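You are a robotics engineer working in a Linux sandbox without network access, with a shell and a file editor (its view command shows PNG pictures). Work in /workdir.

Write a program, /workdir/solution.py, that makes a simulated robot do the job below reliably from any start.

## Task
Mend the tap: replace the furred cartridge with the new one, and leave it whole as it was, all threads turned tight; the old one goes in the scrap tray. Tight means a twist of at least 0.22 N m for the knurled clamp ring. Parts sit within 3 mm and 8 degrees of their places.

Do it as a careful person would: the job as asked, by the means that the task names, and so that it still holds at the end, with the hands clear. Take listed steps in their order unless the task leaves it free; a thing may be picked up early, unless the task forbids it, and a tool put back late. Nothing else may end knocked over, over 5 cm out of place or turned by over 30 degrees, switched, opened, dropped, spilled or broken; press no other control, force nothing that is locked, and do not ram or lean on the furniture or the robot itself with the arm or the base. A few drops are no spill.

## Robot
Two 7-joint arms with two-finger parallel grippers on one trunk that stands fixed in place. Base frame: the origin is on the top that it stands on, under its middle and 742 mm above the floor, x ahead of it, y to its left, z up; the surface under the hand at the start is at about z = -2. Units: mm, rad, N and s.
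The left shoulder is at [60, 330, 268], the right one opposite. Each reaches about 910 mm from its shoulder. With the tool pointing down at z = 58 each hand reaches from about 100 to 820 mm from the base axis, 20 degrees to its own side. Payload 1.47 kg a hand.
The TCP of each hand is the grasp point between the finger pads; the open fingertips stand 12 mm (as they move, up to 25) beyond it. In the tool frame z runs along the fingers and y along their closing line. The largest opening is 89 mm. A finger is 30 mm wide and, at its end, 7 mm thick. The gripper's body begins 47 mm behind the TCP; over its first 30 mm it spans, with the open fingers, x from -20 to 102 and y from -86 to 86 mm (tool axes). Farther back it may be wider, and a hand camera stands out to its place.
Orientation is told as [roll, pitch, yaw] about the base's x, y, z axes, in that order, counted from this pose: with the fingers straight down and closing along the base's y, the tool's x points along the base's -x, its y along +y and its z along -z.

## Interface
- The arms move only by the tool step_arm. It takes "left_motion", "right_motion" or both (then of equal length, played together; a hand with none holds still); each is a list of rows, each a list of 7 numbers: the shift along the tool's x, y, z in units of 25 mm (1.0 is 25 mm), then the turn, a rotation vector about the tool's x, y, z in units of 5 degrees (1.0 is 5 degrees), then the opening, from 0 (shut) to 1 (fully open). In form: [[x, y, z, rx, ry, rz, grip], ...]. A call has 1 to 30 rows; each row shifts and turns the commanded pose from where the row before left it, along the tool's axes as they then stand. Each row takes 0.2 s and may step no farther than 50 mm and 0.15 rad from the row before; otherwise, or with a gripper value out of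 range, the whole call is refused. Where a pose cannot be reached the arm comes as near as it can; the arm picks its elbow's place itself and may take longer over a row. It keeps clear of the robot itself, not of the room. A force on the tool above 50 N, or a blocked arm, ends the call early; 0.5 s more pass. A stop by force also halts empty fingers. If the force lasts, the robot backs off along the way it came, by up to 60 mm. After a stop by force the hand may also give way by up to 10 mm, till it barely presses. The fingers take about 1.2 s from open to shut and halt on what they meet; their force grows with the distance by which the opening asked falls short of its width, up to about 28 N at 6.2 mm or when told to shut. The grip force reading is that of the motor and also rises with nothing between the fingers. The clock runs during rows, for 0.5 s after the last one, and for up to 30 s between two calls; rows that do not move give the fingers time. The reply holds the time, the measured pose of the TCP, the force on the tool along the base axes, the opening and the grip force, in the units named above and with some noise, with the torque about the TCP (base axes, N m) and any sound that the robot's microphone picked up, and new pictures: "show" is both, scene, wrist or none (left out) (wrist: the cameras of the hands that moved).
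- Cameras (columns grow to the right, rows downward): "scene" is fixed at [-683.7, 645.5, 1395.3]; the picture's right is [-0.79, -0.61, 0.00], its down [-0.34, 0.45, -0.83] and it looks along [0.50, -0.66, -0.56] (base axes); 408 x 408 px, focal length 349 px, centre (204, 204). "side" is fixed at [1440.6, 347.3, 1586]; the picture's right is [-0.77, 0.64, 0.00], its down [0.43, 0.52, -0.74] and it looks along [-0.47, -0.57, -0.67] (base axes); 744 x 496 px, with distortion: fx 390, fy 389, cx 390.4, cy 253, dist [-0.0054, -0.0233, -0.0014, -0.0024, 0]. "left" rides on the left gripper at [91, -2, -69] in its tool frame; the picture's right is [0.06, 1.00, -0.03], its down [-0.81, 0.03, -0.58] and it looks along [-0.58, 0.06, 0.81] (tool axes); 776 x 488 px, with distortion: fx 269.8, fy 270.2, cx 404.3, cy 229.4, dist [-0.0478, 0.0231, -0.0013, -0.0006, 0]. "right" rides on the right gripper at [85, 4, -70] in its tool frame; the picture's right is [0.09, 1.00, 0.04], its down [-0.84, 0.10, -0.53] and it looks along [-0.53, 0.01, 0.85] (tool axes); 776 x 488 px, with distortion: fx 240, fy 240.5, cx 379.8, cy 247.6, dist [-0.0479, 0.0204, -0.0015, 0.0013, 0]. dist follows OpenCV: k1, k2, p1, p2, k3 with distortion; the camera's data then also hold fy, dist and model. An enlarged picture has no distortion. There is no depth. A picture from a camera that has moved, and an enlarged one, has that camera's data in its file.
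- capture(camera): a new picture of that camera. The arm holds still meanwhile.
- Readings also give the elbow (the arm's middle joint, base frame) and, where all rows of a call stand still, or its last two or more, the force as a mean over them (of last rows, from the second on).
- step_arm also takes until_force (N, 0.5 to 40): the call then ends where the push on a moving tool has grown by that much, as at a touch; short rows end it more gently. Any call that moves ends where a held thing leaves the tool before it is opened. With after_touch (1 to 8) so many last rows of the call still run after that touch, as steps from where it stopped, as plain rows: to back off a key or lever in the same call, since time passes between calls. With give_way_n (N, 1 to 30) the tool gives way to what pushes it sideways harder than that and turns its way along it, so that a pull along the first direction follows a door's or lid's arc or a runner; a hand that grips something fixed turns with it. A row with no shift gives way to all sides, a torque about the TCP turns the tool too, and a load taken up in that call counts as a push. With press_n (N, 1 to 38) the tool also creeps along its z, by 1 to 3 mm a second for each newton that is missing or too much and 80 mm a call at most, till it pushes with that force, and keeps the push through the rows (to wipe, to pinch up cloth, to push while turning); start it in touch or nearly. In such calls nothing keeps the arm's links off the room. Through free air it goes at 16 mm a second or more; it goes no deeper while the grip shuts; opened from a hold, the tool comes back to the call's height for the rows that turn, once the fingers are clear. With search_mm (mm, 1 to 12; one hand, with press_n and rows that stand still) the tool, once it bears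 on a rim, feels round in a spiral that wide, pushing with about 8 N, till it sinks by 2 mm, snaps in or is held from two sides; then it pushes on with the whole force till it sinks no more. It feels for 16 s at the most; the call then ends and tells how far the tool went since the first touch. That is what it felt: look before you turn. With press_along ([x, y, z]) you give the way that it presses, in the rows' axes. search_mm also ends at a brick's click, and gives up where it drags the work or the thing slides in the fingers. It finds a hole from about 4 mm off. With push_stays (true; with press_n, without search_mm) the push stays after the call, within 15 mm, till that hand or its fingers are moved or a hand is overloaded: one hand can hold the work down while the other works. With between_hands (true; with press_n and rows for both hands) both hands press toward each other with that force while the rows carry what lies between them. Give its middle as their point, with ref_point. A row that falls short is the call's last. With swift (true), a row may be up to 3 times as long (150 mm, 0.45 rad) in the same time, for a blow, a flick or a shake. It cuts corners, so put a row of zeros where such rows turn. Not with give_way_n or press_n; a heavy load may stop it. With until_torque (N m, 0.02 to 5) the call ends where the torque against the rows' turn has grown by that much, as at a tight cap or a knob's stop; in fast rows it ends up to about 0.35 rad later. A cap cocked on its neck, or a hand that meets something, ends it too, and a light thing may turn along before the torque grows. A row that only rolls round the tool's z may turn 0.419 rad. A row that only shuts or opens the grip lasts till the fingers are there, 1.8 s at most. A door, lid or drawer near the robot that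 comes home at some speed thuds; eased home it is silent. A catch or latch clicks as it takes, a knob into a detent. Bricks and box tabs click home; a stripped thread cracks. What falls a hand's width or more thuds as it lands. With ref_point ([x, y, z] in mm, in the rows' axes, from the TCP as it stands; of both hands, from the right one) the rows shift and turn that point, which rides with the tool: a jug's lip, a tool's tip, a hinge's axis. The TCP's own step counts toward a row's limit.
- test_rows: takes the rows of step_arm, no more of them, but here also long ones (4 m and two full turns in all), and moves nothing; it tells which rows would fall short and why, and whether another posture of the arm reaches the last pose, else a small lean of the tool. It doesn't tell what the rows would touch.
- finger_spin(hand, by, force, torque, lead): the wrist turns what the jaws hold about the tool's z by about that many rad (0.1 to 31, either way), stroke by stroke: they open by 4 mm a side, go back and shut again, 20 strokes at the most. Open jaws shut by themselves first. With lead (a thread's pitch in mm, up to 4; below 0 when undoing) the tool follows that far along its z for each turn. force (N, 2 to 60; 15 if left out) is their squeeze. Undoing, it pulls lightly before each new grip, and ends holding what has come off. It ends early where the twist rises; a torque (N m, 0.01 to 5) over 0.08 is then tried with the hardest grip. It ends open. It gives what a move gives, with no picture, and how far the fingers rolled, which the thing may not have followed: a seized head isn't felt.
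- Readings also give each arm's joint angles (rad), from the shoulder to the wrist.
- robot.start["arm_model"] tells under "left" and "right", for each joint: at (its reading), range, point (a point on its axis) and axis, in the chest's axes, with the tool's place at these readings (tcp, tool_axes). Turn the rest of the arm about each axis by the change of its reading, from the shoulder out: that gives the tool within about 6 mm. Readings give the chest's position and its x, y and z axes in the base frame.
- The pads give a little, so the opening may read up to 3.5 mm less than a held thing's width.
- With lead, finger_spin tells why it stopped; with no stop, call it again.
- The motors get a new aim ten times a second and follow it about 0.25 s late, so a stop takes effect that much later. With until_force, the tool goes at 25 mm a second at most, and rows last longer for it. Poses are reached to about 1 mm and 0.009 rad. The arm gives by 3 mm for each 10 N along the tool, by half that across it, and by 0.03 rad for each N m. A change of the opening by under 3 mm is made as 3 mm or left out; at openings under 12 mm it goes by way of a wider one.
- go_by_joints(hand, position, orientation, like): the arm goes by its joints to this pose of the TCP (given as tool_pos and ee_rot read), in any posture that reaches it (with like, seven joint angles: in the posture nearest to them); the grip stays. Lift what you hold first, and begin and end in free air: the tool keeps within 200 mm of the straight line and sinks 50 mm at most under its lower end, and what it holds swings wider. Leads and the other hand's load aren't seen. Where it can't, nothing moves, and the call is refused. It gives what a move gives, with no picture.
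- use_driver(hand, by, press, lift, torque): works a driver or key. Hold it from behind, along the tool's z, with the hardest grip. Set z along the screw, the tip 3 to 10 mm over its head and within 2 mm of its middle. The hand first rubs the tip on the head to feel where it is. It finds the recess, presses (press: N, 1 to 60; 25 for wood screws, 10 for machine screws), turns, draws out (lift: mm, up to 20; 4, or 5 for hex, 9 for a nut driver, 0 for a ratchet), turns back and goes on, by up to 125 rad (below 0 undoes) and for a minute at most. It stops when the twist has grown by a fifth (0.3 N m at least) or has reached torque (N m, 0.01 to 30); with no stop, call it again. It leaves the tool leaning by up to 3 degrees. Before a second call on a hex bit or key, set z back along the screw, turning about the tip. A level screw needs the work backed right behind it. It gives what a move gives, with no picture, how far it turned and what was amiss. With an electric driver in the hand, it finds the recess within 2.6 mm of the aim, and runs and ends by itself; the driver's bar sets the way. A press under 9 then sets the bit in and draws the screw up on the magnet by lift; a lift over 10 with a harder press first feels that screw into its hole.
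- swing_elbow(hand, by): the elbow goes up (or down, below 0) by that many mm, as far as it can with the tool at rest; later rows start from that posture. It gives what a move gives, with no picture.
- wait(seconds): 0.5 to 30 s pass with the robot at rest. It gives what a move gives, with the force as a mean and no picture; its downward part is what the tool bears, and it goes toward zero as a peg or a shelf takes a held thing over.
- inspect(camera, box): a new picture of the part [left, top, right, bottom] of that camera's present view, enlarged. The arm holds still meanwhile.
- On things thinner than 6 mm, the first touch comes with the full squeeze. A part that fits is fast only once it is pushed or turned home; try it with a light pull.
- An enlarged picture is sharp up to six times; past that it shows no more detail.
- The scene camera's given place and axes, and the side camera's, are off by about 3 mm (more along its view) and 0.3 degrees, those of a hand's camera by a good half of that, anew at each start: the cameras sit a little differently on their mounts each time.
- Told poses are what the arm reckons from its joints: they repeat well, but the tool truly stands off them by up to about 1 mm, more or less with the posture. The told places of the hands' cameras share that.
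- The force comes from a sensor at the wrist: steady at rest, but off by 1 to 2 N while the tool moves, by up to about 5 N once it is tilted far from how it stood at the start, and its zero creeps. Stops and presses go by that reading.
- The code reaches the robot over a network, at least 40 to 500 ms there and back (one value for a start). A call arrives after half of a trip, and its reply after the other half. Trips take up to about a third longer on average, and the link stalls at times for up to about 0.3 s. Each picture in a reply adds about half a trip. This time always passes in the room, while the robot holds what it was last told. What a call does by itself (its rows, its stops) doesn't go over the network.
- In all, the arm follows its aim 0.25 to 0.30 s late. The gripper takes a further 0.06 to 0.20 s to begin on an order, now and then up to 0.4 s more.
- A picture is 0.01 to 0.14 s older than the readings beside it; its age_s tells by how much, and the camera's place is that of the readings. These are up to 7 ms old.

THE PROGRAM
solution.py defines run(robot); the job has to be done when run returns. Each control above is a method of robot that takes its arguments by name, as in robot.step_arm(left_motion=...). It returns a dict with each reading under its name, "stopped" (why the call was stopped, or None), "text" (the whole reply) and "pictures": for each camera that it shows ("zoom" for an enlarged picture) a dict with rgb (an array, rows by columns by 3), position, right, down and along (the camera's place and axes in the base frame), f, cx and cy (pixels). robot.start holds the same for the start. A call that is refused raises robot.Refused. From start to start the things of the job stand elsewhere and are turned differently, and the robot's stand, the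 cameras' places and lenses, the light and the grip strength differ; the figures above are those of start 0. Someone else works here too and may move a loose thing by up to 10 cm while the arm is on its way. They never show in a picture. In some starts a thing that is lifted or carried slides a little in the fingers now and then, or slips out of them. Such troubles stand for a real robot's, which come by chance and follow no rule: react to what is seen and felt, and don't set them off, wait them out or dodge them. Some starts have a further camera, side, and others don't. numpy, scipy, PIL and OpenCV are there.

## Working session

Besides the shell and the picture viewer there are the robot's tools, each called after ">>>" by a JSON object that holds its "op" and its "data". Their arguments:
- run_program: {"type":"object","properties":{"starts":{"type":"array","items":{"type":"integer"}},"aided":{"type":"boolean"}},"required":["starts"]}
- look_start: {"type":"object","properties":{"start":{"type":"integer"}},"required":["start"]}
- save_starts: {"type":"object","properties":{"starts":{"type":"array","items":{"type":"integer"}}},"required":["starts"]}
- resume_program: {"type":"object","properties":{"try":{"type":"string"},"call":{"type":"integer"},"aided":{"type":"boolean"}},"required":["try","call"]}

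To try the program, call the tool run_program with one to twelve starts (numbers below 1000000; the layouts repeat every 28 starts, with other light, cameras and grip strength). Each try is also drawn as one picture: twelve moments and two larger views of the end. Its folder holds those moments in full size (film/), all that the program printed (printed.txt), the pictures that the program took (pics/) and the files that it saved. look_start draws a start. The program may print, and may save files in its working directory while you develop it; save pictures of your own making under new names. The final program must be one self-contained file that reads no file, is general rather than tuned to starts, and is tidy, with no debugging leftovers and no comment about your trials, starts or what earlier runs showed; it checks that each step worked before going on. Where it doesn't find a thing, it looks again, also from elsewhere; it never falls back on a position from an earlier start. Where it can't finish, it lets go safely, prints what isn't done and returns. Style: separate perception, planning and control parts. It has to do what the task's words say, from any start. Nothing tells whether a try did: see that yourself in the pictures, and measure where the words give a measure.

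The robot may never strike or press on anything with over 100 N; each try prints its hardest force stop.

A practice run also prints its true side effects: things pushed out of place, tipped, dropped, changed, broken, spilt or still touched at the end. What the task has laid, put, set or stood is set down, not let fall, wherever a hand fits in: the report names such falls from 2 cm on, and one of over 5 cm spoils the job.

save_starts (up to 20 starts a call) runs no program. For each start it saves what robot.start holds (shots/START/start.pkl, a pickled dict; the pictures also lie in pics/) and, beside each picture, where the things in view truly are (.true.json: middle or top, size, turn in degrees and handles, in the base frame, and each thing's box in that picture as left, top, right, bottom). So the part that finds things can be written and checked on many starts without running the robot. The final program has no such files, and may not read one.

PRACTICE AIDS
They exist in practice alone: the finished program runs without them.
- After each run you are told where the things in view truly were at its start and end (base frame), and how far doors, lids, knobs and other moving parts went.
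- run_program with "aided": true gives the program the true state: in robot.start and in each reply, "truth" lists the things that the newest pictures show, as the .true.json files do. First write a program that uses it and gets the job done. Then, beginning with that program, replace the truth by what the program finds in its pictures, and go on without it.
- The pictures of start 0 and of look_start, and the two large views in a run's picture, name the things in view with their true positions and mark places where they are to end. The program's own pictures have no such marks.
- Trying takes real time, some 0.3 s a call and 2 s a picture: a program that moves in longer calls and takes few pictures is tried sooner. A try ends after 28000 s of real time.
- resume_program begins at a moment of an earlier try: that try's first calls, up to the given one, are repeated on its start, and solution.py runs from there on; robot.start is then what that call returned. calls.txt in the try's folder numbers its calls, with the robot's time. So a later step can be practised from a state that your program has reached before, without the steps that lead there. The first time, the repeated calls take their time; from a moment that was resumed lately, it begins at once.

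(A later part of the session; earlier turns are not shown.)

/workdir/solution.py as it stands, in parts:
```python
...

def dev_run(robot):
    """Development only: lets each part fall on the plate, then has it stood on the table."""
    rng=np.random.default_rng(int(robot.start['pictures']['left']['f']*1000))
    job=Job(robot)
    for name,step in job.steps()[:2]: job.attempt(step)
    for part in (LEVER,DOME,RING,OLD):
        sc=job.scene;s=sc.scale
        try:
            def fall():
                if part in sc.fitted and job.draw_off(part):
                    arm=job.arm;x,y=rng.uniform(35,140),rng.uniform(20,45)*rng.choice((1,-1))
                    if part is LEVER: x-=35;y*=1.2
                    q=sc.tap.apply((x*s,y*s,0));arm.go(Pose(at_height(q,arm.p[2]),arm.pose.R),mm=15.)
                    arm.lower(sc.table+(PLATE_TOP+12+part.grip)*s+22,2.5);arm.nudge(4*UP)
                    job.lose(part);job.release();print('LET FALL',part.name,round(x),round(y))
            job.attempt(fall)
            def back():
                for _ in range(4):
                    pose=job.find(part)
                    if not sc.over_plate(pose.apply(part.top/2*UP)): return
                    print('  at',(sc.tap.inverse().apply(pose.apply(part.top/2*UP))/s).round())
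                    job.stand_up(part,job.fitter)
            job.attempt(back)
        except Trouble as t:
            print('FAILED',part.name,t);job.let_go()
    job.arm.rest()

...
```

```bash
cd /workdir && cat src/p1_vision.py
```

```text
# ======================================================================================
# Perception
# ======================================================================================

CELL = 3.0
PLAN = np.stack(np.meshgrid(np.arange(-100, 850, CELL), np.arange(-950, 950, CELL), 0.0, indexing="ij"), -1)[:, :, 0]


def cells(points):
    index = np.rint((points[..., :2] - PLAN[0, 0, :2]) / CELL).astype(int)
    return index[..., 0].clip(0, PLAN.shape[0] - 1), index[..., 1].clip(0, PLAN.shape[1] - 1)


def footprint(points):
    """The cells of the plan that lie between the points."""
    hull = cv2.convexHull(np.rint((points[:, 1::-1] - PLAN[0, 0, 1::-1]) / CELL).astype(np.int32))
    return cv2.fillConvexPoly(np.zeros(PLAN.shape[:2], np.uint8), hull, 1) > 0


def sample(image, pixels):
    """An image's values at a table of pixel places; zero beyond its border."""
    pixels = pixels.astype(np.float32)
    return cv2.remap(image, pixels[..., 0], pixels[..., 1], cv2.INTER_LINEAR)


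def blur(image, sigma):
    return cv2.GaussianBlur(image, (0, 0), sigma)


def gradients(lab):
    return [cv2.Sobel(blur(lab, 0.8), -1, dx, 1 - dx, scale=1 / 8) for dx in (1, 0)]


def edge_strength(gx, gy, nx, ny):
    """How much the colour changes along a normal, and not across it."""
    along, across = (np.sqrt(np.einsum("...c,...c", g, g)) for g in (gx * nx + gy * ny, gy * nx - gx * ny))
    return along, np.maximum(along - 1.5 * across, 0)


class View:
    """An undistorted picture with its camera's pose and the things that stand in its way."""

    def __init__(self, picture, camera, tool, cover):
        self.rgb, self.f = np.ascontiguousarray(picture["rgb"]), picture["f"]
        self.centre = np.array([picture["cx"], picture["cy"]]) - 0.5
        self.camera, self.tool, self.cover = camera, tool, cover
        self.maps = {}

    @cached_property
    def lab(self):
        return cv2.cvtColor(self.rgb.astype(np.float32) / 255, cv2.COLOR_RGB2Lab)

    @cached_property
    def gradients(self):
        return gradients(self.lab)

    def project(self, points):
        local = (points - self.camera.p) @ self.camera.R
        return self.centre + self.f * local[..., :2] / np.maximum(local[..., 2:], 1.0)

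    def pixels_per_mm(self, point):
        return self.f / max((point - self.camera.p) @ self.camera.R[:, 2], 50.0)

    def shows(self, points):
        pixels = self.project(points)
        shown = np.all((pixels > 3) & (pixels < np.array(self.rgb.shape[1::-1]) - 4), axis=-1)
        for shape, pose in self.cover:
            shown[shown] = ~shape.hides(pose, points[shown], self.camera.p)
        return shown

    def contour(self, shape, pose, every=1, entire=False):
        """The visible contour of a thing, or its entire one: points in the room, their pixels and normals."""
        points, tangents = shape.contour(pose, self.camera.p, every)
        shown = slice(None) if entire else self.shows(pose.apply(points))
        points, ahead = pose.apply(points[shown]), pose.apply((points + tangents)[shown])
        pixels = self.project(points)
        return points, pixels, unit(self.project(ahead) - pixels)[:, ::-1] * (1, -1)

    def edges_near(self, pixels, normals, spread):
        """For each contour pixel, how far off along its normal an edge lies, and how surely."""
        reach = math.ceil(2.5 * spread) + 1
        steps = np.arange(-reach, reach + 1)
        places = pixels[:, None] + steps[:, None] * normals[:, None]
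        change, clean = edge_strength(*(sample(g, places) for g in self.gradients), *normals.T[..., None, None])
        left, middle, right = change[:, :-2], change[:, 1:-1], change[:, 2:]
        peak = (middle > left) & (middle >= right)
        offset = steps[1:-1] + peak * (right - left) / np.maximum(4 * middle - 2 * left - 2 * right, 1e-6)
        strength = clean[:, 1:-1] ** 2
        weight = peak * strength / (strength + 1.0) * np.exp(-0.5 * (offset / spread) ** 2)
        return (weight ** 2 * offset).sum(axis=1) / ((weight ** 2).sum(axis=1) + 1e-9), weight.max(axis=1)

    def on_edges(self, shape, pose, mm):
        """The normals along a thing's contour, and how surely each of them lies about that near to an edge."""
        _, pixels, normals = self.contour(shape, pose, every=2, entire=True)
        return normals, self.edges_near(pixels, normals, max(1.0, mm * self.pixels_per_mm(pose.p)))[1]

    def support(self, shape, pose, mm=1.5):
        return self.on_edges(shape, pose, mm)[1].mean()

    def evenness(self, shape, pose):
        """1 if a thing's contour finds edges in all directions alike, 0 if it finds only parallel ones."""
        normals, weight = self.on_edges(shape, pose, 0.5)
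        return linalg.eigvalsh(normals.T * weight @ normals, normals.T @ normals)[0] / max(weight.mean(), 1e-3)

    def tint(self, points):
        colours = sample(self.rgb, self.project(points)[None])[0] + 8.0
        return np.median(np.log(colours[:, 1] / colours[:, 2]))

    def edge_maps(self, shrink):
        """For eight directions, how much more edge each place has than its surroundings."""
        if shrink not in self.maps:
            gx, gy = gradients(cv2.resize(self.lab, None, fx=1 / shrink, fy=1 / shrink, interpolation=cv2.INTER_AREA))
            maps = []
            for angle in np.arange(8) * math.pi / 8:
                strength = edge_strength(gx, gy, math.cos(angle), math.sin(angle))[1]
                near = blur(cv2.dilate(strength / (strength + 1.5), np.ones((3, 3))), 0.8)
                maps.append(np.pad(near - 0.7 * blur(near, 8), 1))
            self.maps[shrink] = np.array(maps)
        return self.maps[shrink]


@dataclass
class Sighting:
    score: float
    pose: Pose
    scale: float = 1.0


def ranked(sightings):
    return sorted(sightings, key=lambda sighting: -sighting.score)


def best_of(sightings):
    return max(sightings, key=lambda sighting: sighting.score, default=Sighting(0.0, Pose.upright(0 * UP)))


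def fit(shape, guess, views, doubt, axes=np.eye(3), spread=2.0, size_doubt=0.0):
    """Moves a thing's contour onto the edges in the views.

    doubt tells how far the guess may be off along and about the axes. The score is the share of
    the contour that lies on edges.
    """
    pose, change, score, scale = guess, np.zeros(7), 0.0, shape.scale
    prior = np.diag(1 / np.maximum([*doubt, size_doubt], 1e-6) ** 2)
    for mm in (*np.geomspace(spread, 0.35, 10), 0.35):
        matrix, pull, support = prior.copy(), -prior @ change, []
        for view in views:
            points, pixels, normals = view.contour(shape, pose)
            if len(points) < 15:
                continue
            tolerance = max(1.0, mm * view.pixels_per_mm(points.mean(axis=0)))
            offset, weight = view.edges_near(pixels, normals, tolerance)
            moves = [*axes.T, *(np.cross(axis, points - pose.p) for axis in axes.T), points - pose.p]
            slopes = np.array([((view.project(points + m / 1e3) - pixels) * normals).sum(axis=1) for m in moves]) * 1e3
            matrix += slopes * weight @ slopes.T / tolerance ** 2
            pull += slopes * weight @ offset / tolerance ** 2
            support.extend(weight)
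        change += np.linalg.solve(matrix, pull)
        pose = Pose(guess.p + axes @ change[:3], turn(axes @ change[3:6]) @ guess.R)
        shape = Shape(shape.solids, scale * (1 + change[6]))
        score = sum(support) / max(len(support), 80)
    return Sighting(score, pose, shape.scale)


def scan(shape, guess, views, radius):
    """Slides a thing's contour over the pictures and gives the level shift that suits it best."""
    span = np.linspace(-radius, radius, 41)
    shifts, total = np.stack(np.meshgrid(span, span, 0.0), -1)[:, :, 0], np.zeros((41, 41))
    for view in views:
        points, pixels, normals = view.contour(shape, guess, every=2, entire=radius > 20)
        if len(points) < 25:
            return Sighting(0.0, guess)
        middle = np.median(points, axis=0)
        density = view.pixels_per_mm(middle)
        shrink, stride = max(1, round(density / 1.2)), 1 + (radius > 20)
        maps = view.edge_maps(shrink)
        reach = math.ceil(1.2 * radius * density / shrink / stride)
        steps = stride * np.arange(-reach, reach + 1)
        columns, rows = np.rint((pixels.T + 0.5) / shrink + 0.5).astype(int)[..., None] + steps
        directions = np.rint(np.arctan2(normals[:, 1], normals[:, 0]) * 8 / math.pi).astype(int) % 8
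        scores = maps[directions[:, None, None], rows.clip(0, maps.shape[1] - 1)[:, :, None],
                      columns.clip(0, maps.shape[2] - 1)[:, None]].sum(axis=0) / (len(points) + 20)
        total += sample(scores, reach + (view.project(middle + shifts) - view.project(middle)) / shrink / stride)
    return Sighting(total.max(), Pose(guess.p + shifts.reshape(-1, 3)[total.argmax()], guess.R), shape.scale)


def search(shape, guesses, view, radius, doubt, axes=np.eye(3), count=4):
    """Looks for a thing around the guesses and fits the likeliest finds."""
    rough = ranked(scan(shape, guess, [view], radius) for guess in guesses)
    return best_of(fit(shape, s.pose, [view], doubt, axes) for s in rough[:count])


def ways_up(part):
    """Orientations all round in which a part may come to rest; a tall one doesn't stand on its head."""
    golden_angle = math.pi * (3 - math.sqrt(5))
    return [turn(math.acos(rise) * heading(i * golden_angle)) for i, rise in enumerate(np.linspace(1, -1, 240))
            if rise > -0.75 or part.top < part.width]


def search_any_way_up(part, scale, spot, views, radius, count):
    """Looks for a part that rests near a spot: first for its round body, then for its turn about that."""
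    body, whole = Shape(part.solids[:1] if part.keyed else part.solids, scale), Shape(part.solids, scale)
    middle = body.points.mean(axis=0)

    def fitted(shape, guess):
        """A find counts for less if it is much hidden, floats or sinks, has a wrong colour or is mere lines."""
        found = fit(shape, guess, views, (5, 5, 1, 0.2, 0.2, 0.2))
        shown = np.mean([view.shows(view.contour(shape, found.pose, 3, True)[0]).mean() for view in views])
        gap = abs(found.pose.apply(body.points)[:, 2].min() - spot[2])
        tint = np.mean([view.tint(found.pose.apply(0.8 * body.points[::5] + 0.2 * middle)) for view in views])
        trust = min(shown / 0.8, 1) * np.interp(gap, (3, 12), (1, 0.75)) * (part.tint[0] < tint < part.tint[1])
        trust *= min(0.3 + np.mean([view.evenness(shape, found.pose) for view in views]), 1)
        return Sighting(found.score * trust, found.pose)

    guesses = [Pose(spot - at_height(R @ middle, (body.points @ R[2]).min()), R) for R in ways_up(part)]
    rough = [scan(body, guess, views, radius) for guess in guesses]
    found = ranked(fitted(body, s.pose) for s in [rough[0], rough[-1], *ranked(rough[1:-1])[:count]])
    end_for_end = Pose(np.ptp(body.points[:, 2]) * UP, TOOL_DOWN)
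    found = ranked(found + [fitted(body, s.pose @ end_for_end) for s in found[:count // 4]])
    if not part.keyed or found[0].score < 0.25:
        return found[0]
    turns = [max((s.pose @ Pose.upright(0 * UP, i * math.pi / 45) for i in range(90)),
                 key=lambda pose: sum(view.support(whole, pose) for view in views)) for s in found[:1 + count // 2]]
    fits = [fitted(whole, pose) for pose in turns]
    return best_of(Sighting(min(s.score, 0.1 + np.mean([view.support(body, s.pose, 0.35) for view in views])), s.pose)
                   for s in fits)


def from_above(view, z):
    """The picture as a plan of the level z, in log colours, and where it shows that level."""
    image, eye = sample(view.rgb.astype(np.float32) + 8, view.project(PLAN + z * UP)), view.camera.p
    shown = image[..., 0] > 7.9
    for rays in (points - eye for shape, pose in view.cover for points in shape.pieces(pose)):
        shown &= ~footprint(eye + rays * (z - eye[2]) / np.minimum(rays[:, 2:], -10))
    return np.log(np.maximum(image, 8)), ndimage.minimum_filter(shown, 7)


def table_top(views, z):
    """The cells of the plan where two views show the same grain at the table's level."""
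    grains = []
    for view in views:
        image, shown = from_above(view, z)
        tint = image[..., 2] - image[..., 0]
        grain = blur(tint, 1.2) - blur(tint, 4)
        grains.append(shown * grain / np.sqrt(blur(grain ** 2, 3) + 1e-6))
    alike = np.max([blur(a * b, 7) / np.sqrt(blur(a * a, 7) * blur(b * b, 7) + 0.02)
                    for a, b in itertools.combinations(grains, 2)], axis=0)
    labels, _ = ndimage.label(alike > 0.65)
    return labels == np.bincount(labels.flat, minlength=2)[1:].argmax() + 1


def greyness(image):
    return np.clip(image[..., 2] - image[..., 0], 0.05, 0.35)


def redness(image):
    return np.clip(image[..., 0] - image[..., 1], 0.15, 0.55)


def blueness(image):
    return (np.clip(image[..., 2] - image[..., 0], 0.8, 1.3) - 0.8) * (image[..., 2] > -0.5)


def oddness(image):
    """How much a place differs from the table by its colour or by sharp edges."""
    grey = image.mean(axis=-1)
    return np.clip(np.linalg.norm(image - grey[..., None], axis=-1) + 1.5 * abs(grey - blur(grey, 1.5)), 0.1, 0.32)


def patches(views, top, z, tint, size, count=1):
    """Rectangles at the level z over the table top that stand out from it by a tint, the plainest first."""
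    zone = footprint(PLAN[top])
    level, weight = np.zeros((2, *top.shape), np.float32)
    for view in views:
        image, shown = from_above(view, z)
        if np.any(shown & top):
            level += shown * tint(image - np.median(image[shown & top], axis=0))
            weight += shown
    span = np.arange(-(max(size) // CELL), max(size) // CELL + 1) * CELL
    yaws = np.arange(0, math.pi, 0.06) if size[0] != size[1] else [0.0]
    scores = []
    for yaw in yaws:
        x, y, _ = np.tensordot(turn(-yaw * UP)[:, :2], np.meshgrid(span, span, indexing="ij"), 1)
        beyond = np.maximum(abs(x) - size[0] / 2, abs(y) - size[1] / 2)
        means, shares = [], []
        for kernel in (beyond < 0, (beyond > 0) & (beyond < 25)):
            total, share = (cv2.filter2D(a, -1, kernel / kernel.sum()) for a in (level, weight))
            means.append(total / np.maximum(share, 1e-3))
            shares.append(share)
        scores.append((means[0] - means[1]) * (np.minimum(*shares) > 0.5) * zone)
    score, turned, found = np.max(scores, axis=0), np.argmax(scores, axis=0), []
    for _ in range(count):
        cell = np.unravel_index(score.argmax(), score.shape)
        found.append(Sighting(score[cell], Pose.upright(PLAN[cell] + z * UP, yaws[turned[cell]])))
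        score[np.linalg.norm(PLAN - PLAN[cell], axis=-1) < 30 + min(size) / 2] = 0
    return found


def find_tap(views, top, parts):
    """The tap's pose and size, from its grey plate and then its whole contour."""
    def near(p):
        return sorted(views, key=lambda view: apart(view.camera.p, p))[:3]

    rough = []
    for patch in patches(views, top, PLATE_TOP, greyness, PLATE_SIZE, 6):
        for yaw, scale in itertools.product((patch.pose.yaw, patch.pose.yaw + math.pi), np.arange(0.87, 1.2, 0.035)):
            guess = Pose.upright(at_height(patch.pose.p - PLATE_MIDDLE * scale * heading(yaw), 0), yaw)
            rough.append(scan(tap_shape(parts, scale), guess, near(guess.p), 20))
    fits = [fit(tap_shape(parts, s.scale), s.pose, near(s.pose.p), (15, 15, 8, 0, 0, 0.1), spread=8, size_doubt=0.05)
            for s in ranked(rough)[:3] if s.score > 0.62]
    return best_of(fits) if fits else None


def find_tray(views, top, table):
    found, = patches(views, top, table + 0.8 * TRAY_RIM, redness, TRAY_SIZE)
    return Pose(at_height(found.pose.p, table + TRAY_FLOOR), found.pose.R) if found.score > 0.1 else None


def find_new_cartridge(views, top, table):
    found, = patches(views, top, table + 40, blueness, (30, 30))
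    return found.pose.p if found.score > 0.08 else None


def calibrate(shape, views, poses, top, touched):
    """Finds how the camera truly sits on the hand, with the tap's pose and size.

    poses tells where each view saw the tap; the point on its axis at the height top was felt at
    the height touched. Gives the camera's correction and a sighting of the tap.
    """
    points = [pose.inverse().apply(view.contour(shape, pose, 5)[0]) for view, pose in zip(views, poses)]
    seen = [(view.camera.inverse() @ pose).apply(p) for view, pose, p in zip(views, poses, points)]

    def unpack(x):
        return Pose(x[:3], turn(x[3:6] / 1e3)), poses[0] @ Pose(x[6:9], turn(x[9:12] / 1e3)), 1 + x[12] / 1e3

    def misses(x):
        correction, tap, growth = unpack(x)
        rows = [x[:3] / 3, x[3:6] / 4, tap.R[:2, 2] / 0.003, [(tap.apply(growth * top * UP)[2] - touched) / 0.1]]
        for view, p, target in zip(views, points, seen):
            local = ((view.camera @ correction).inverse() @ tap).apply(growth * p)
            rows.append(((local[:, :2] / local[:, 2:] - target[:, :2] / target[:, 2:]) / 0.003).ravel())
        return np.concatenate(rows)

    correction, tap, growth = unpack(optimize.least_squares(misses, np.zeros(13), loss="soft_l1").x)
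    return correction, Sighting(1.0, tap, shape.scale * growth)
```

```bash
cd /workdir && ls runs | wc -l; ls runs/043_start1015; cat dev/log.py | head -80; cat dev/hooks.py | head -80; grep -l "left the fingers" runs/*/printed.txt | wc -l
```

```text
173
calls.txt
film
film.png
pics
printed.txt
solution.py

class Spy:
    """Development only: logs calls, keeps camera data and truth."""
    def __init__(s,robot):
        import pickle
        s.r=robot;s.start=robot.start;s.Refused=robot.Refused;s.n=0;s.meta=[];s.tag='';s.read=dict(robot.start);s.truth={};s.f=open('log.txt','w')
        s.take(robot.start);s.t0=__import__('time').time()
    def take(s,r):
        s.seen={}
        for t in r.get('truth',[]) or []:
            s.seen[t['name']+(' top' if 'top' in t else '')]=t
        s.truth.update(s.seen)
    def note(s,*a):
        print('#',*a,file=s.f,flush=True)
    def __getattr__(s,name):
        def call(**k):
            import pickle
            r=getattr(s.r,name)(**k);s.n+=1
            if name=='inspect':
                s.take(r);h=k['camera'];p=r['pictures']['zoom']
                s.meta.append(dict(n=s.n,tag=s.tag,hand=h,pos=s.read.get(h+'_tool_pos'),rot=s.read.get(h+'_ee_rot'),width=s.read.get(h+'_width'),truth=s.seen,cam={a:b for a,b in p.items() if a!='rgb'}))
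                pickle.dump(s.meta,open('meta.pkl','wb'))
                print(s.n,'PIC',len(s.meta)-1,h,s.tag,'rt',int(__import__('time').time()-s.t0),file=s.f,flush=True)
            elif name=='test_rows':
                print(s.n,'test',r['text'][:160],file=s.f,flush=True)
            elif 'clock' in r:
                s.read.update(r)
                h=k.get('hand') or ('left' if 'left_motion' in k else 'right')
                o={a:b for a,b in k.items() if not a.endswith('motion') and a!='hand'}
                ex=[l for l in r['text'].split('\n') if not l.startswith(('left_','right_','clock','chest')) and 'joints allow' not in l and 'so far' not in l]
                if 'leant' in r['text']: print('LEANT',s.n,ex)
                e=np.degrees(r[h+'_ee_rot']).round(1).tolist()
                print(s.n,r['clock'],h[0],name if name!='step_arm' else len(k[h+'_motion']),r[h+'_tool_pos'],e,'F',r[h+'_ft_force'],'T',r[h+'_torque'],'w',r[h+'_width'],r[h+'_gripper_force'],'el',int(r[h+'_elbow'][2]),'j%.1f,%.1f,%.1f'%tuple(r[h+'_joint angles'][:3]),o or '',' | '.join(ex)[:300],file=s.f,flush=True)
            return r
        return call

_run=run
def run(robot):
    import time,traceback,pickle,builtins
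    t0=time.time();spy=Spy(robot);G=globals();J=G['JOB']=[None]
    NM={LEVER:'tap lever',DOME:'tap dome',RING:'knurled clamp ring',OLD:'furred cartridge',NEW:'new cartridge',None:'mixer tap'}
    def say(*a): builtins.print(f'[{spy.n}]',*[str(x).replace('Trying again: ','').split('. Not done')[0] for x in a]);spy.note('PRINT',*a)
    G['print']=lambda *a,**k: builtins.print(*a,**k) if k else say(*a)
    def err(part,pose):
        t=spy.seen.get(NM[part]);s=J[0].scene.scale
        if pose is None: return 'None'+(f" true {t['centre']} tilt {t['tilt']}" if t else '')
        if not t: return f'at {pose.p.round(1).tolist()} yaw {math.degrees(pose.yaw):.1f} t {math.degrees(pose.tilt):.1f}'
        c={LEVER:(39.3,0,16.95),DOME:(0,0,14.5),RING:(0,0,7.5),None:(67.1,0,82.65)}.get(part,(0,-1.35,33.65))
        e=(pose.apply(np.array(c)*s)-t['centre']).round(1).tolist()
        return f"err {e} yaw {math.degrees(wrap(pose.yaw-math.radians(t['yaw'])))*(part is None or part.keyed):.1f} t {math.degrees(pose.tilt):.1f}/{t['tilt']}"
    last=[0]
    def spied(name):
        f=G[name]
        def g(*a,**k):
            r=f(*a,**k);last[0]=r.score
            if name=='search_any_way_up' and len(a[3])==1 and r.score>0.36: spy.note('  hint %.2f'%r.score,err(a[0],r.pose))
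            return r
        G[name]=g
    for n in('best_of','search_any_way_up'): spied(n)
    def hook(name):
        f=getattr(Job,name)
        def g(self,*a,**k):
            J[0]=self;part=next((x for x in a if isinstance(x,Part)),None);old=spy.tag;spy.tag=name+' '+((part or self.held).name if part or self.held else '')
            if not name.startswith('see_'): spy.note('>',spy.tag,*[f'{x.hand} {x.strain:.2f} w{x.width:.0f} pitch {math.degrees(math.pi-x.tool.tilt):.0f} room {x.room} way {x.way_out.round(2)}' for x in a if isinstance(x,Grasp)])
            if name in('hunt','see_fallen'):
                sc=self.scene;pickle.dump(dict(part=part.name,pic=len(spy.meta),spot=a[1:],tap=(sc.tap.p,sc.tap.R),scale=sc.scale,tray=(sc.tray.p,sc.tray.R),stand=sc.stand,fitted=[p.name for p in sc.fitted],loose={p.name:(q.p,q.R) for p,q in sc.loose.items()}),open('states.pkl','ab'))
            try: r=f(self,*a,**k)
            except Trouble:
                spy.note('!',spy.tag,'%.2f'%last[0]);raise
            finally: tag=spy.tag+' %.2f'%last[0];spy.tag=old
            sc=self.scene
            if name in('see_tap','measure_tap','survey'): spy.note('<',tag,err(None,sc.tap),'s %.3f'%sc.scale)
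            if name=='measure_tap':
                c=self.arm.correction;spy.note('corr',c.p.round(2),(Rotation.from_matrix(c.R).as_rotvec()*1e3).round(1),self.fitter,'s %.3f'%sc.scale,'z %.1f'%sc.table)
                pickle.dump(dict(hand=self.fitter,p=c.p,R=c.R,s=sc.scale,z=sc.table,top=sc.top),open('cal.pkl','wb'))
            if name in('see_close','see_on_tap','see_loose','see_fallen'): spy.note('<',tag,err(part,r))
            if name=='hunt': say('found',part.name,'tilt %.0f z %.0f'%(math.degrees(r.tilt),r.p[2]-sc.table))
            if name=='see_held': spy.note('<',tag,err(self.held,self.arm.pose@self.hold),'hold',(self.hold.p-sc.grasp(self.held).inverse().p).round(1))
            if name=='close_on': spy.note('<',tag,err(part,a[1]))
            if name=='press_top': spy.note('<',tag,'gap %.1f'%(r-sc.seat(part).p[2]-part.top*sc.scale),self.arm.heard)
            if name=='screw_on': spy.note('<',tag,'twist %.2f'%self.arm.twist)
            if name=='enter': spy.note('<',tag,'over seat %.1f'%(self.arm.p[2]-r),self.arm.force.round(1))
            return r
        setattr(Job,name,g)
    for n in 'see_close survey measure_tap see_tap see_on_tap see_held see_loose see_fallen see_tray hunt close_on pick fetch set_down park draw_off pull unscrew scrap in_tray enter push_on screw_on press_top let_go hand_over'.split():
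        if hasattr(Job,n): hook(n)
    try: (G.get('dev_run') or _run)(spy)
    except Exception: say(traceback.format_exc()[-700:])
    say('real',int(time.time()-t0),'cpu',int(time.process_time()))
62
```

```bash
cd /workdir && cat > /tmp/slips.py <<'E'
import glob,re,os
for f in sorted(glob.glob('runs/*/log.txt')):
    d=os.path.dirname(f)
    src=open(d+'/solution.py').read()
    if 'def dev_run' in src: continue
    L=open(f).read().split('\n')
    for i,l in enumerate(L):
        if 'PRINT' in l and 'left the fingers' in l:
            tags=[x for x in L[max(0,i-60):i] if x.startswith('# >') or x.startswith('# <')]
            mv=[x for x in L[max(0,i-12):i] if re.match(r'\d+ [\d.]+ [lr] ',x)]
            print(d[5:], '|', tags[-1][:40] if tags else '', '|', re.sub(r" F .* w "," w ",mv[-1])[:75] if mv else '', '| prev', mv[-2].split('] [')[0][-22:] if len(mv)>1 else '')
E
python3 /tmp/slips.py
```

```text
020_start22 | # > park clamp ring | 171 323.8 l 29 [239.9, 1.8, 206.9] [0.4, -0.7, -167.0] w 25.2 0.8 el 558  h | prev 9 [164.1, -41.8, 222.8
020_start3 | # > park lever | 72 132.7 l 22 [354.1, -87.1, 88.7] [0.1, 0.2, 166.8] w 0.0 15.6 el 529  sto | prev 3 [195.0, -40.6, 221.5
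023_start19 | # > enter lever | 438 907.5 r 20 [323.7, -210.4, 84.1] [0.2, 0.0, -111.0] w 0.0 11.2 el 561   | prev 6 [320.1, -151.7, 43.8
023_start25 | # > enter lever | 448 844.5 r 19 [360.5, -52.8, 130.2] [-0.2, -0.1, -84.3] w 28.1 0.9 el 563  | prev r 6 [424.5, -4.2, 37.6
027_start13 | # > park dome | 90 184.2 r 25 [344.4, -474.4, 130.6] [0.2, 0.0, -173.4] w 17.9 1.5 el 556   | prev  [349.4, -156.6, 239.7
027_start13 | # > enter clamp ring | 296 611.1 r 30 [255.6, -512.0, 56.1] [0.1, 0.1, 121.8] w 30.8 1.3 el 560  s | prev 6 [236.4, -530.0, 35.3
027_start13 | # > park dome | 457 968.0 l 9 [403.5, 163.7, 76.6] [-0.1, 0.0, 135.3] w 38.6 1.2 el 561  st | prev  30 [392.9, 95.2, 65.7
027_start22 | # > park dome | 95 174.9 l 8 [339.7, 227.3, 52.3] [-0.2, 0.2, -147.7] w 34.8 1.5 el 565 {'u | prev 27 [340.3, 226.7, 79.4
027_start22 | # > enter new cartridge | 261 501.4 l 30 [444.9, 273.4, 96.1] [-0.3, -0.1, 46.0] w 0.0 19.8 el 563  s | prev  6 [447.5, 311.0, 74.9
027_start27 | # > enter lever | 418 713.8 r 20 [324.5, -0.7, 160.7] [-0.2, -0.3, -145.2] w 21.2 1.3 el 429  | prev  6 [319.4, -68.5, 38.4
028_start280 | # > pull lever | 64 143.5 l 6 [268.1, -162.1, 235.0] [0.2, -0.1, 81.3] w 34.7 12.9 el 540  s | prev  [268.2, -163.1, 214.6
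028_start287 | # > pull lever | 61 123.6 r 6 [197.3, -175.2, 247.6] [-0.1, 0.2, 176.3] w 35.6 4.3 el 407  s | prev  [197.6, -175.3, 225.4
028_start289 | # > park dome | 94 180.2 l 18 [404.4, 99.3, 73.4] [0.2, 0.3, 123.2] w 17.6 1.8 el 555  stop | prev  [389.9, -126.9, 239.2
028_start289 | # > enter new cartridge | 357 681.8 l 30 [427.4, 338.0, 100.1] [-0.1, -0.2, 70.1] w 0.0 21.8 el 396   | prev  6 [363.4, 436.1, 79.3
028_start298 | # < close_on new cartridge 0.83 err [-1. | 266 516.5 r 6 [127.6, -28.6, 83.8] [-0.4, 0.0, -148.1] w 13.1 21.8 el 447   | prev  3 [128.0, -29.0, 64.0
031_start280 | # > park dome | 95 202.9 l 22 [403.7, 121.5, 67.2] [0.2, 0.2, 121.5] w 15.7 0.6 el 557 j0.2 | prev  [268.6, -163.7, 229.3
031_start287 | # > park lever | 67 132.7 r 20 [248.9, -91.7, 230.2] [0.2, -0.1, 177.9] w 17.6 1.6 el 476 j- | prev  [196.9, -175.3, 246.4
031_start311 | # > enter new cartridge | 245 460.8 l 25 [281.6, 101.8, 122.0] [-0.2, -0.2, 25.6] w 0.0 22.7 el 561 j | prev  6 [255.4, 242.2, 89.1
031_start312 | # > enter new cartridge | 285 534.4 l 30 [290.1, 56.0, 97.0] [-0.1, -0.2, 162.8] w 0.0 18.3 el 558 j- | prev  6 [234.7, 146.8, 87.5
031_start312 | # > enter lever | 718 1325.5 l 8 [403.5, 227.4, 230.1] [0.1, -0.2, 113.0] w 17.3 1.8 el 386 j | prev  6 [404.0, 226.8, 39.6
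038_start314 | # > enter clamp ring | 319 618.9 l 17 [259.6, 53.7, 139.7] [0.1, 0.2, 175.0] w 17.2 1.6 el 552 j0. | prev l 6 [341.1, -4.6, 34.0
038_start314 | # > enter lever | 494 986.6 l 9 [379.8, 401.0, 373.5] [0.0, -0.2, 167.0] w 16.4 1.2 el 535 j0 | prev 8 [277.7, 456.7, 330.0
038_start315 | # > enter lever | 523 955.2 r 20 [298.0, 3.0, 80.9] [-0.1, 0.1, 179.5] w 14.9 1.6 el 558 j0.5 | prev r 6 [299.7, 37.2, 42.8
038_start317 | # > park lever | 74 155.5 l 27 [402.1, -73.5, 250.7] [-0.1, 0.1, 117.8] w 23.9 1.4 el 545 j0 | prev  [389.4, -127.0, 246.4
041_start327 | # > park lever | 68 125.2 r 21 [293.2, -305.9, 241.3] [0.3, -0.1, -177.3] w 9.6 2.1 el 494 j | prev  [250.1, -339.5, 236.0
041_start327 | # > hand_over lever | 502 962.4 r 9 [370.9, -12.6, 382.8] [-5.7, 88.6, -95.8] w 12.8 1.4 el 557 j | prev 0 [370.9, -12.6, 266.6
041_start329 | # > park clamp ring | 171 368.2 r 24 [306.2, -98.7, 221.8] [-0.5, 0.1, -65.2] w 25.8 1.1 el 556 j | prev  [232.4, -157.5, 232.7
041_start331 | # > pull furred cartridge | 217 427.6 l 24 [321.0, 87.3, 164.7] [0.2, 0.3, 135.3] w 0.0 15.6 el 560 j0. | prev  [325.2, -119.8, 239.7
041_start331 | # < close_on clamp ring 0.90 err [-0.4,  | 352 642.8 l 6 [382.6, 373.7, 39.4] [-0.1, -0.1, -172.6] w 34.1 1.0 el 564 j | prev  3 [381.9, 373.8, 19.0
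041_start332 | # > park lever | 76 141.6 l 23 [377.2, -90.9, 67.4] [-0.3, 0.0, 177.3] w 2.4 1.4 el 513 j0.6 | prev 6 [190.2, -76.0, 231.7
042_start343 | # < close_on new cartridge 0.71 err [-1. | 305 637.7 l 6 [216.4, 197.8, 101.8] [-0.3, -11.5, 137.9] w 14.4 27.5 el 505 | prev  3 [217.6, 196.6, 84.7
042_start345 | # > enter new cartridge | 269 571.5 l 20 [340.2, -44.3, 232.2] [-0.1, 0.2, 36.5] w 0.0 22.4 el 562 j0 | prev l 6 [224.5, 95.2, 91.9
042_start345 | # > enter new cartridge | 354 797.3 l 30 [380.7, 401.5, 98.7] [0.2, 0.2, -61.8] w 0.0 17.5 el 565 j-0 | prev  6 [368.1, 417.6, 79.5
042_start345 | # > enter lever | 674 1460.9 l 15 [235.9, -100.3, 161.3] [-0.1, 0.1, 65.2] w 21.6 1.0 el 557  | prev  6 [172.4, -68.3, 42.4
042_start349 | # > enter clamp ring | 341 609.2 l 30 [299.1, 327.9, 70.4] [0.0, -0.2, -153.8] w 25.9 1.8 el 546 j | prev  6 [276.5, 345.6, 36.1
042_start351 | # > enter dome | 470 888.0 l 23 [365.8, 136.4, 74.1] [-0.3, 0.0, 156.2] w 5.5 1.4 el 564 j0. | prev  6 [361.2, 226.6, 40.2
042_start352 | # < see_held lever 0.86 err [0.3, 0.4, - | 88 180.5 l 19 [297.8, 78.9, 44.4] [0.0, 2.3, -179.5] w 8.9 1.6 el 563 j0.3, | prev l 1 [297.3, 79.6, 42.4
042_start353 |  | 195 387.3 l 10 [303.6, -165.2, 234.5] [-0.5, 0.0, -163.6] w 32.5 1.1 el 535 | prev  [303.9, -165.4, 198.6
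042_start353 | # > pull furred cartridge | 247 481.1 l 25 [311.9, 6.1, 173.0] [0.1, 0.1, 126.5] w 0.0 21.0 el 565 j0.5 | prev  [302.4, -164.0, 244.5
```

```bash
cd /workdir && cat runs/041_start331/printed.txt | head -20; cat runs/042_start353/printed.txt | head; for i in 1008 1012 1016 1017 1018; do echo $i; cat runs/043_start$i/printed.txt; done; cat dev/sub.py; cat dev/drops.py
```

```text
[217] the part left the fingers
[229] found furred cartridge tilt 0 z 2
[352] the part left the fingers
[364] found clamp ring tilt 0 z 2
[558] The tap is mended.
[563] real 1113 cpu 121
[195] the part left the fingers
[247] the part left the fingers
[259] found furred cartridge tilt 91 z 21
[613] The tap is mended.
[618] real 1155 cpu 86
1008
Trying again: the part left the fingers
Trying again: the part left the fingers
The clamp ring is turned tight with 0.55 N m.
The tap is mended.
1012
The clamp ring is turned tight with 0.53 N m.
Trying again: the part left the fingers
The tap is mended.
1016
The clamp ring is turned tight with 0.63 N m.
The tap is mended.
1017
The clamp ring is turned tight with 0.55 N m.
Trying again: the part left the fingers
The tap is mended.
1018
Trying again: the part left the fingers
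Trying again: the part left the fingers
The clamp ring is turned tight with 0.59 N m.
The tap is mended.
def sub(f,a,b):
    f='/workdir/src/'+{'0':'p0_model.py','s':'p0b_shapes.py','1':'p1_vision.py','2':'p2_plan.py','3':'p3_control.py','4':'p4_job.py'}[f] if len(f)==1 else f
    s=open(f).read();assert s.count(a)==1,(f,a,s.count(a));open(f,'w').write(s.replace(a,b))
def cut(f,a,b,new):
    f='/workdir/src/'+{'0':'p0_model.py','s':'p0b_shapes.py','1':'p1_vision.py','2':'p2_plan.py','3':'p3_control.py','4':'p4_job.py'}[f]
    s=open(f).read();i=s.index(a);j=s.index(b,i) if b else len(s);open(f,'w').write(s[:i]+new+s[j:])

def dev_run(robot,rate=0.35):
    """Development only: lets parts fall on the way, to practise picking them up."""
    rng=np.random.default_rng(int(abs(robot.start['left_tool_pos'][0]*10+robot.start['pictures']['left']['f']*1000))+SEED)
    send=Arm.send;done=set()
    def sloppy(self,rows,**o):
        job=JOB[0]
        if job and job.held and self.held_width and len(rows)>9 and not o and robot.tag.split()[0] in('park','enter','scrap') and job.held not in done and rng.random()<rate:
            done.add(job.held);k=int(rng.integers(0,len(rows)-7));w=self.held_width;self.held_width=None
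            try: send(self,rows[:k]+[r[:6]+[0.9] for r in rows[k:k+6]]);print('LET FALL',job.held.name)
            finally: self.held_width=w
            self.opening=0.0;self.aim=self.pose
            return send(self,self.rest_rows(3))
        return send(self,rows,**o)
    Arm.send=sloppy
    _run(robot)
SEED=1
```

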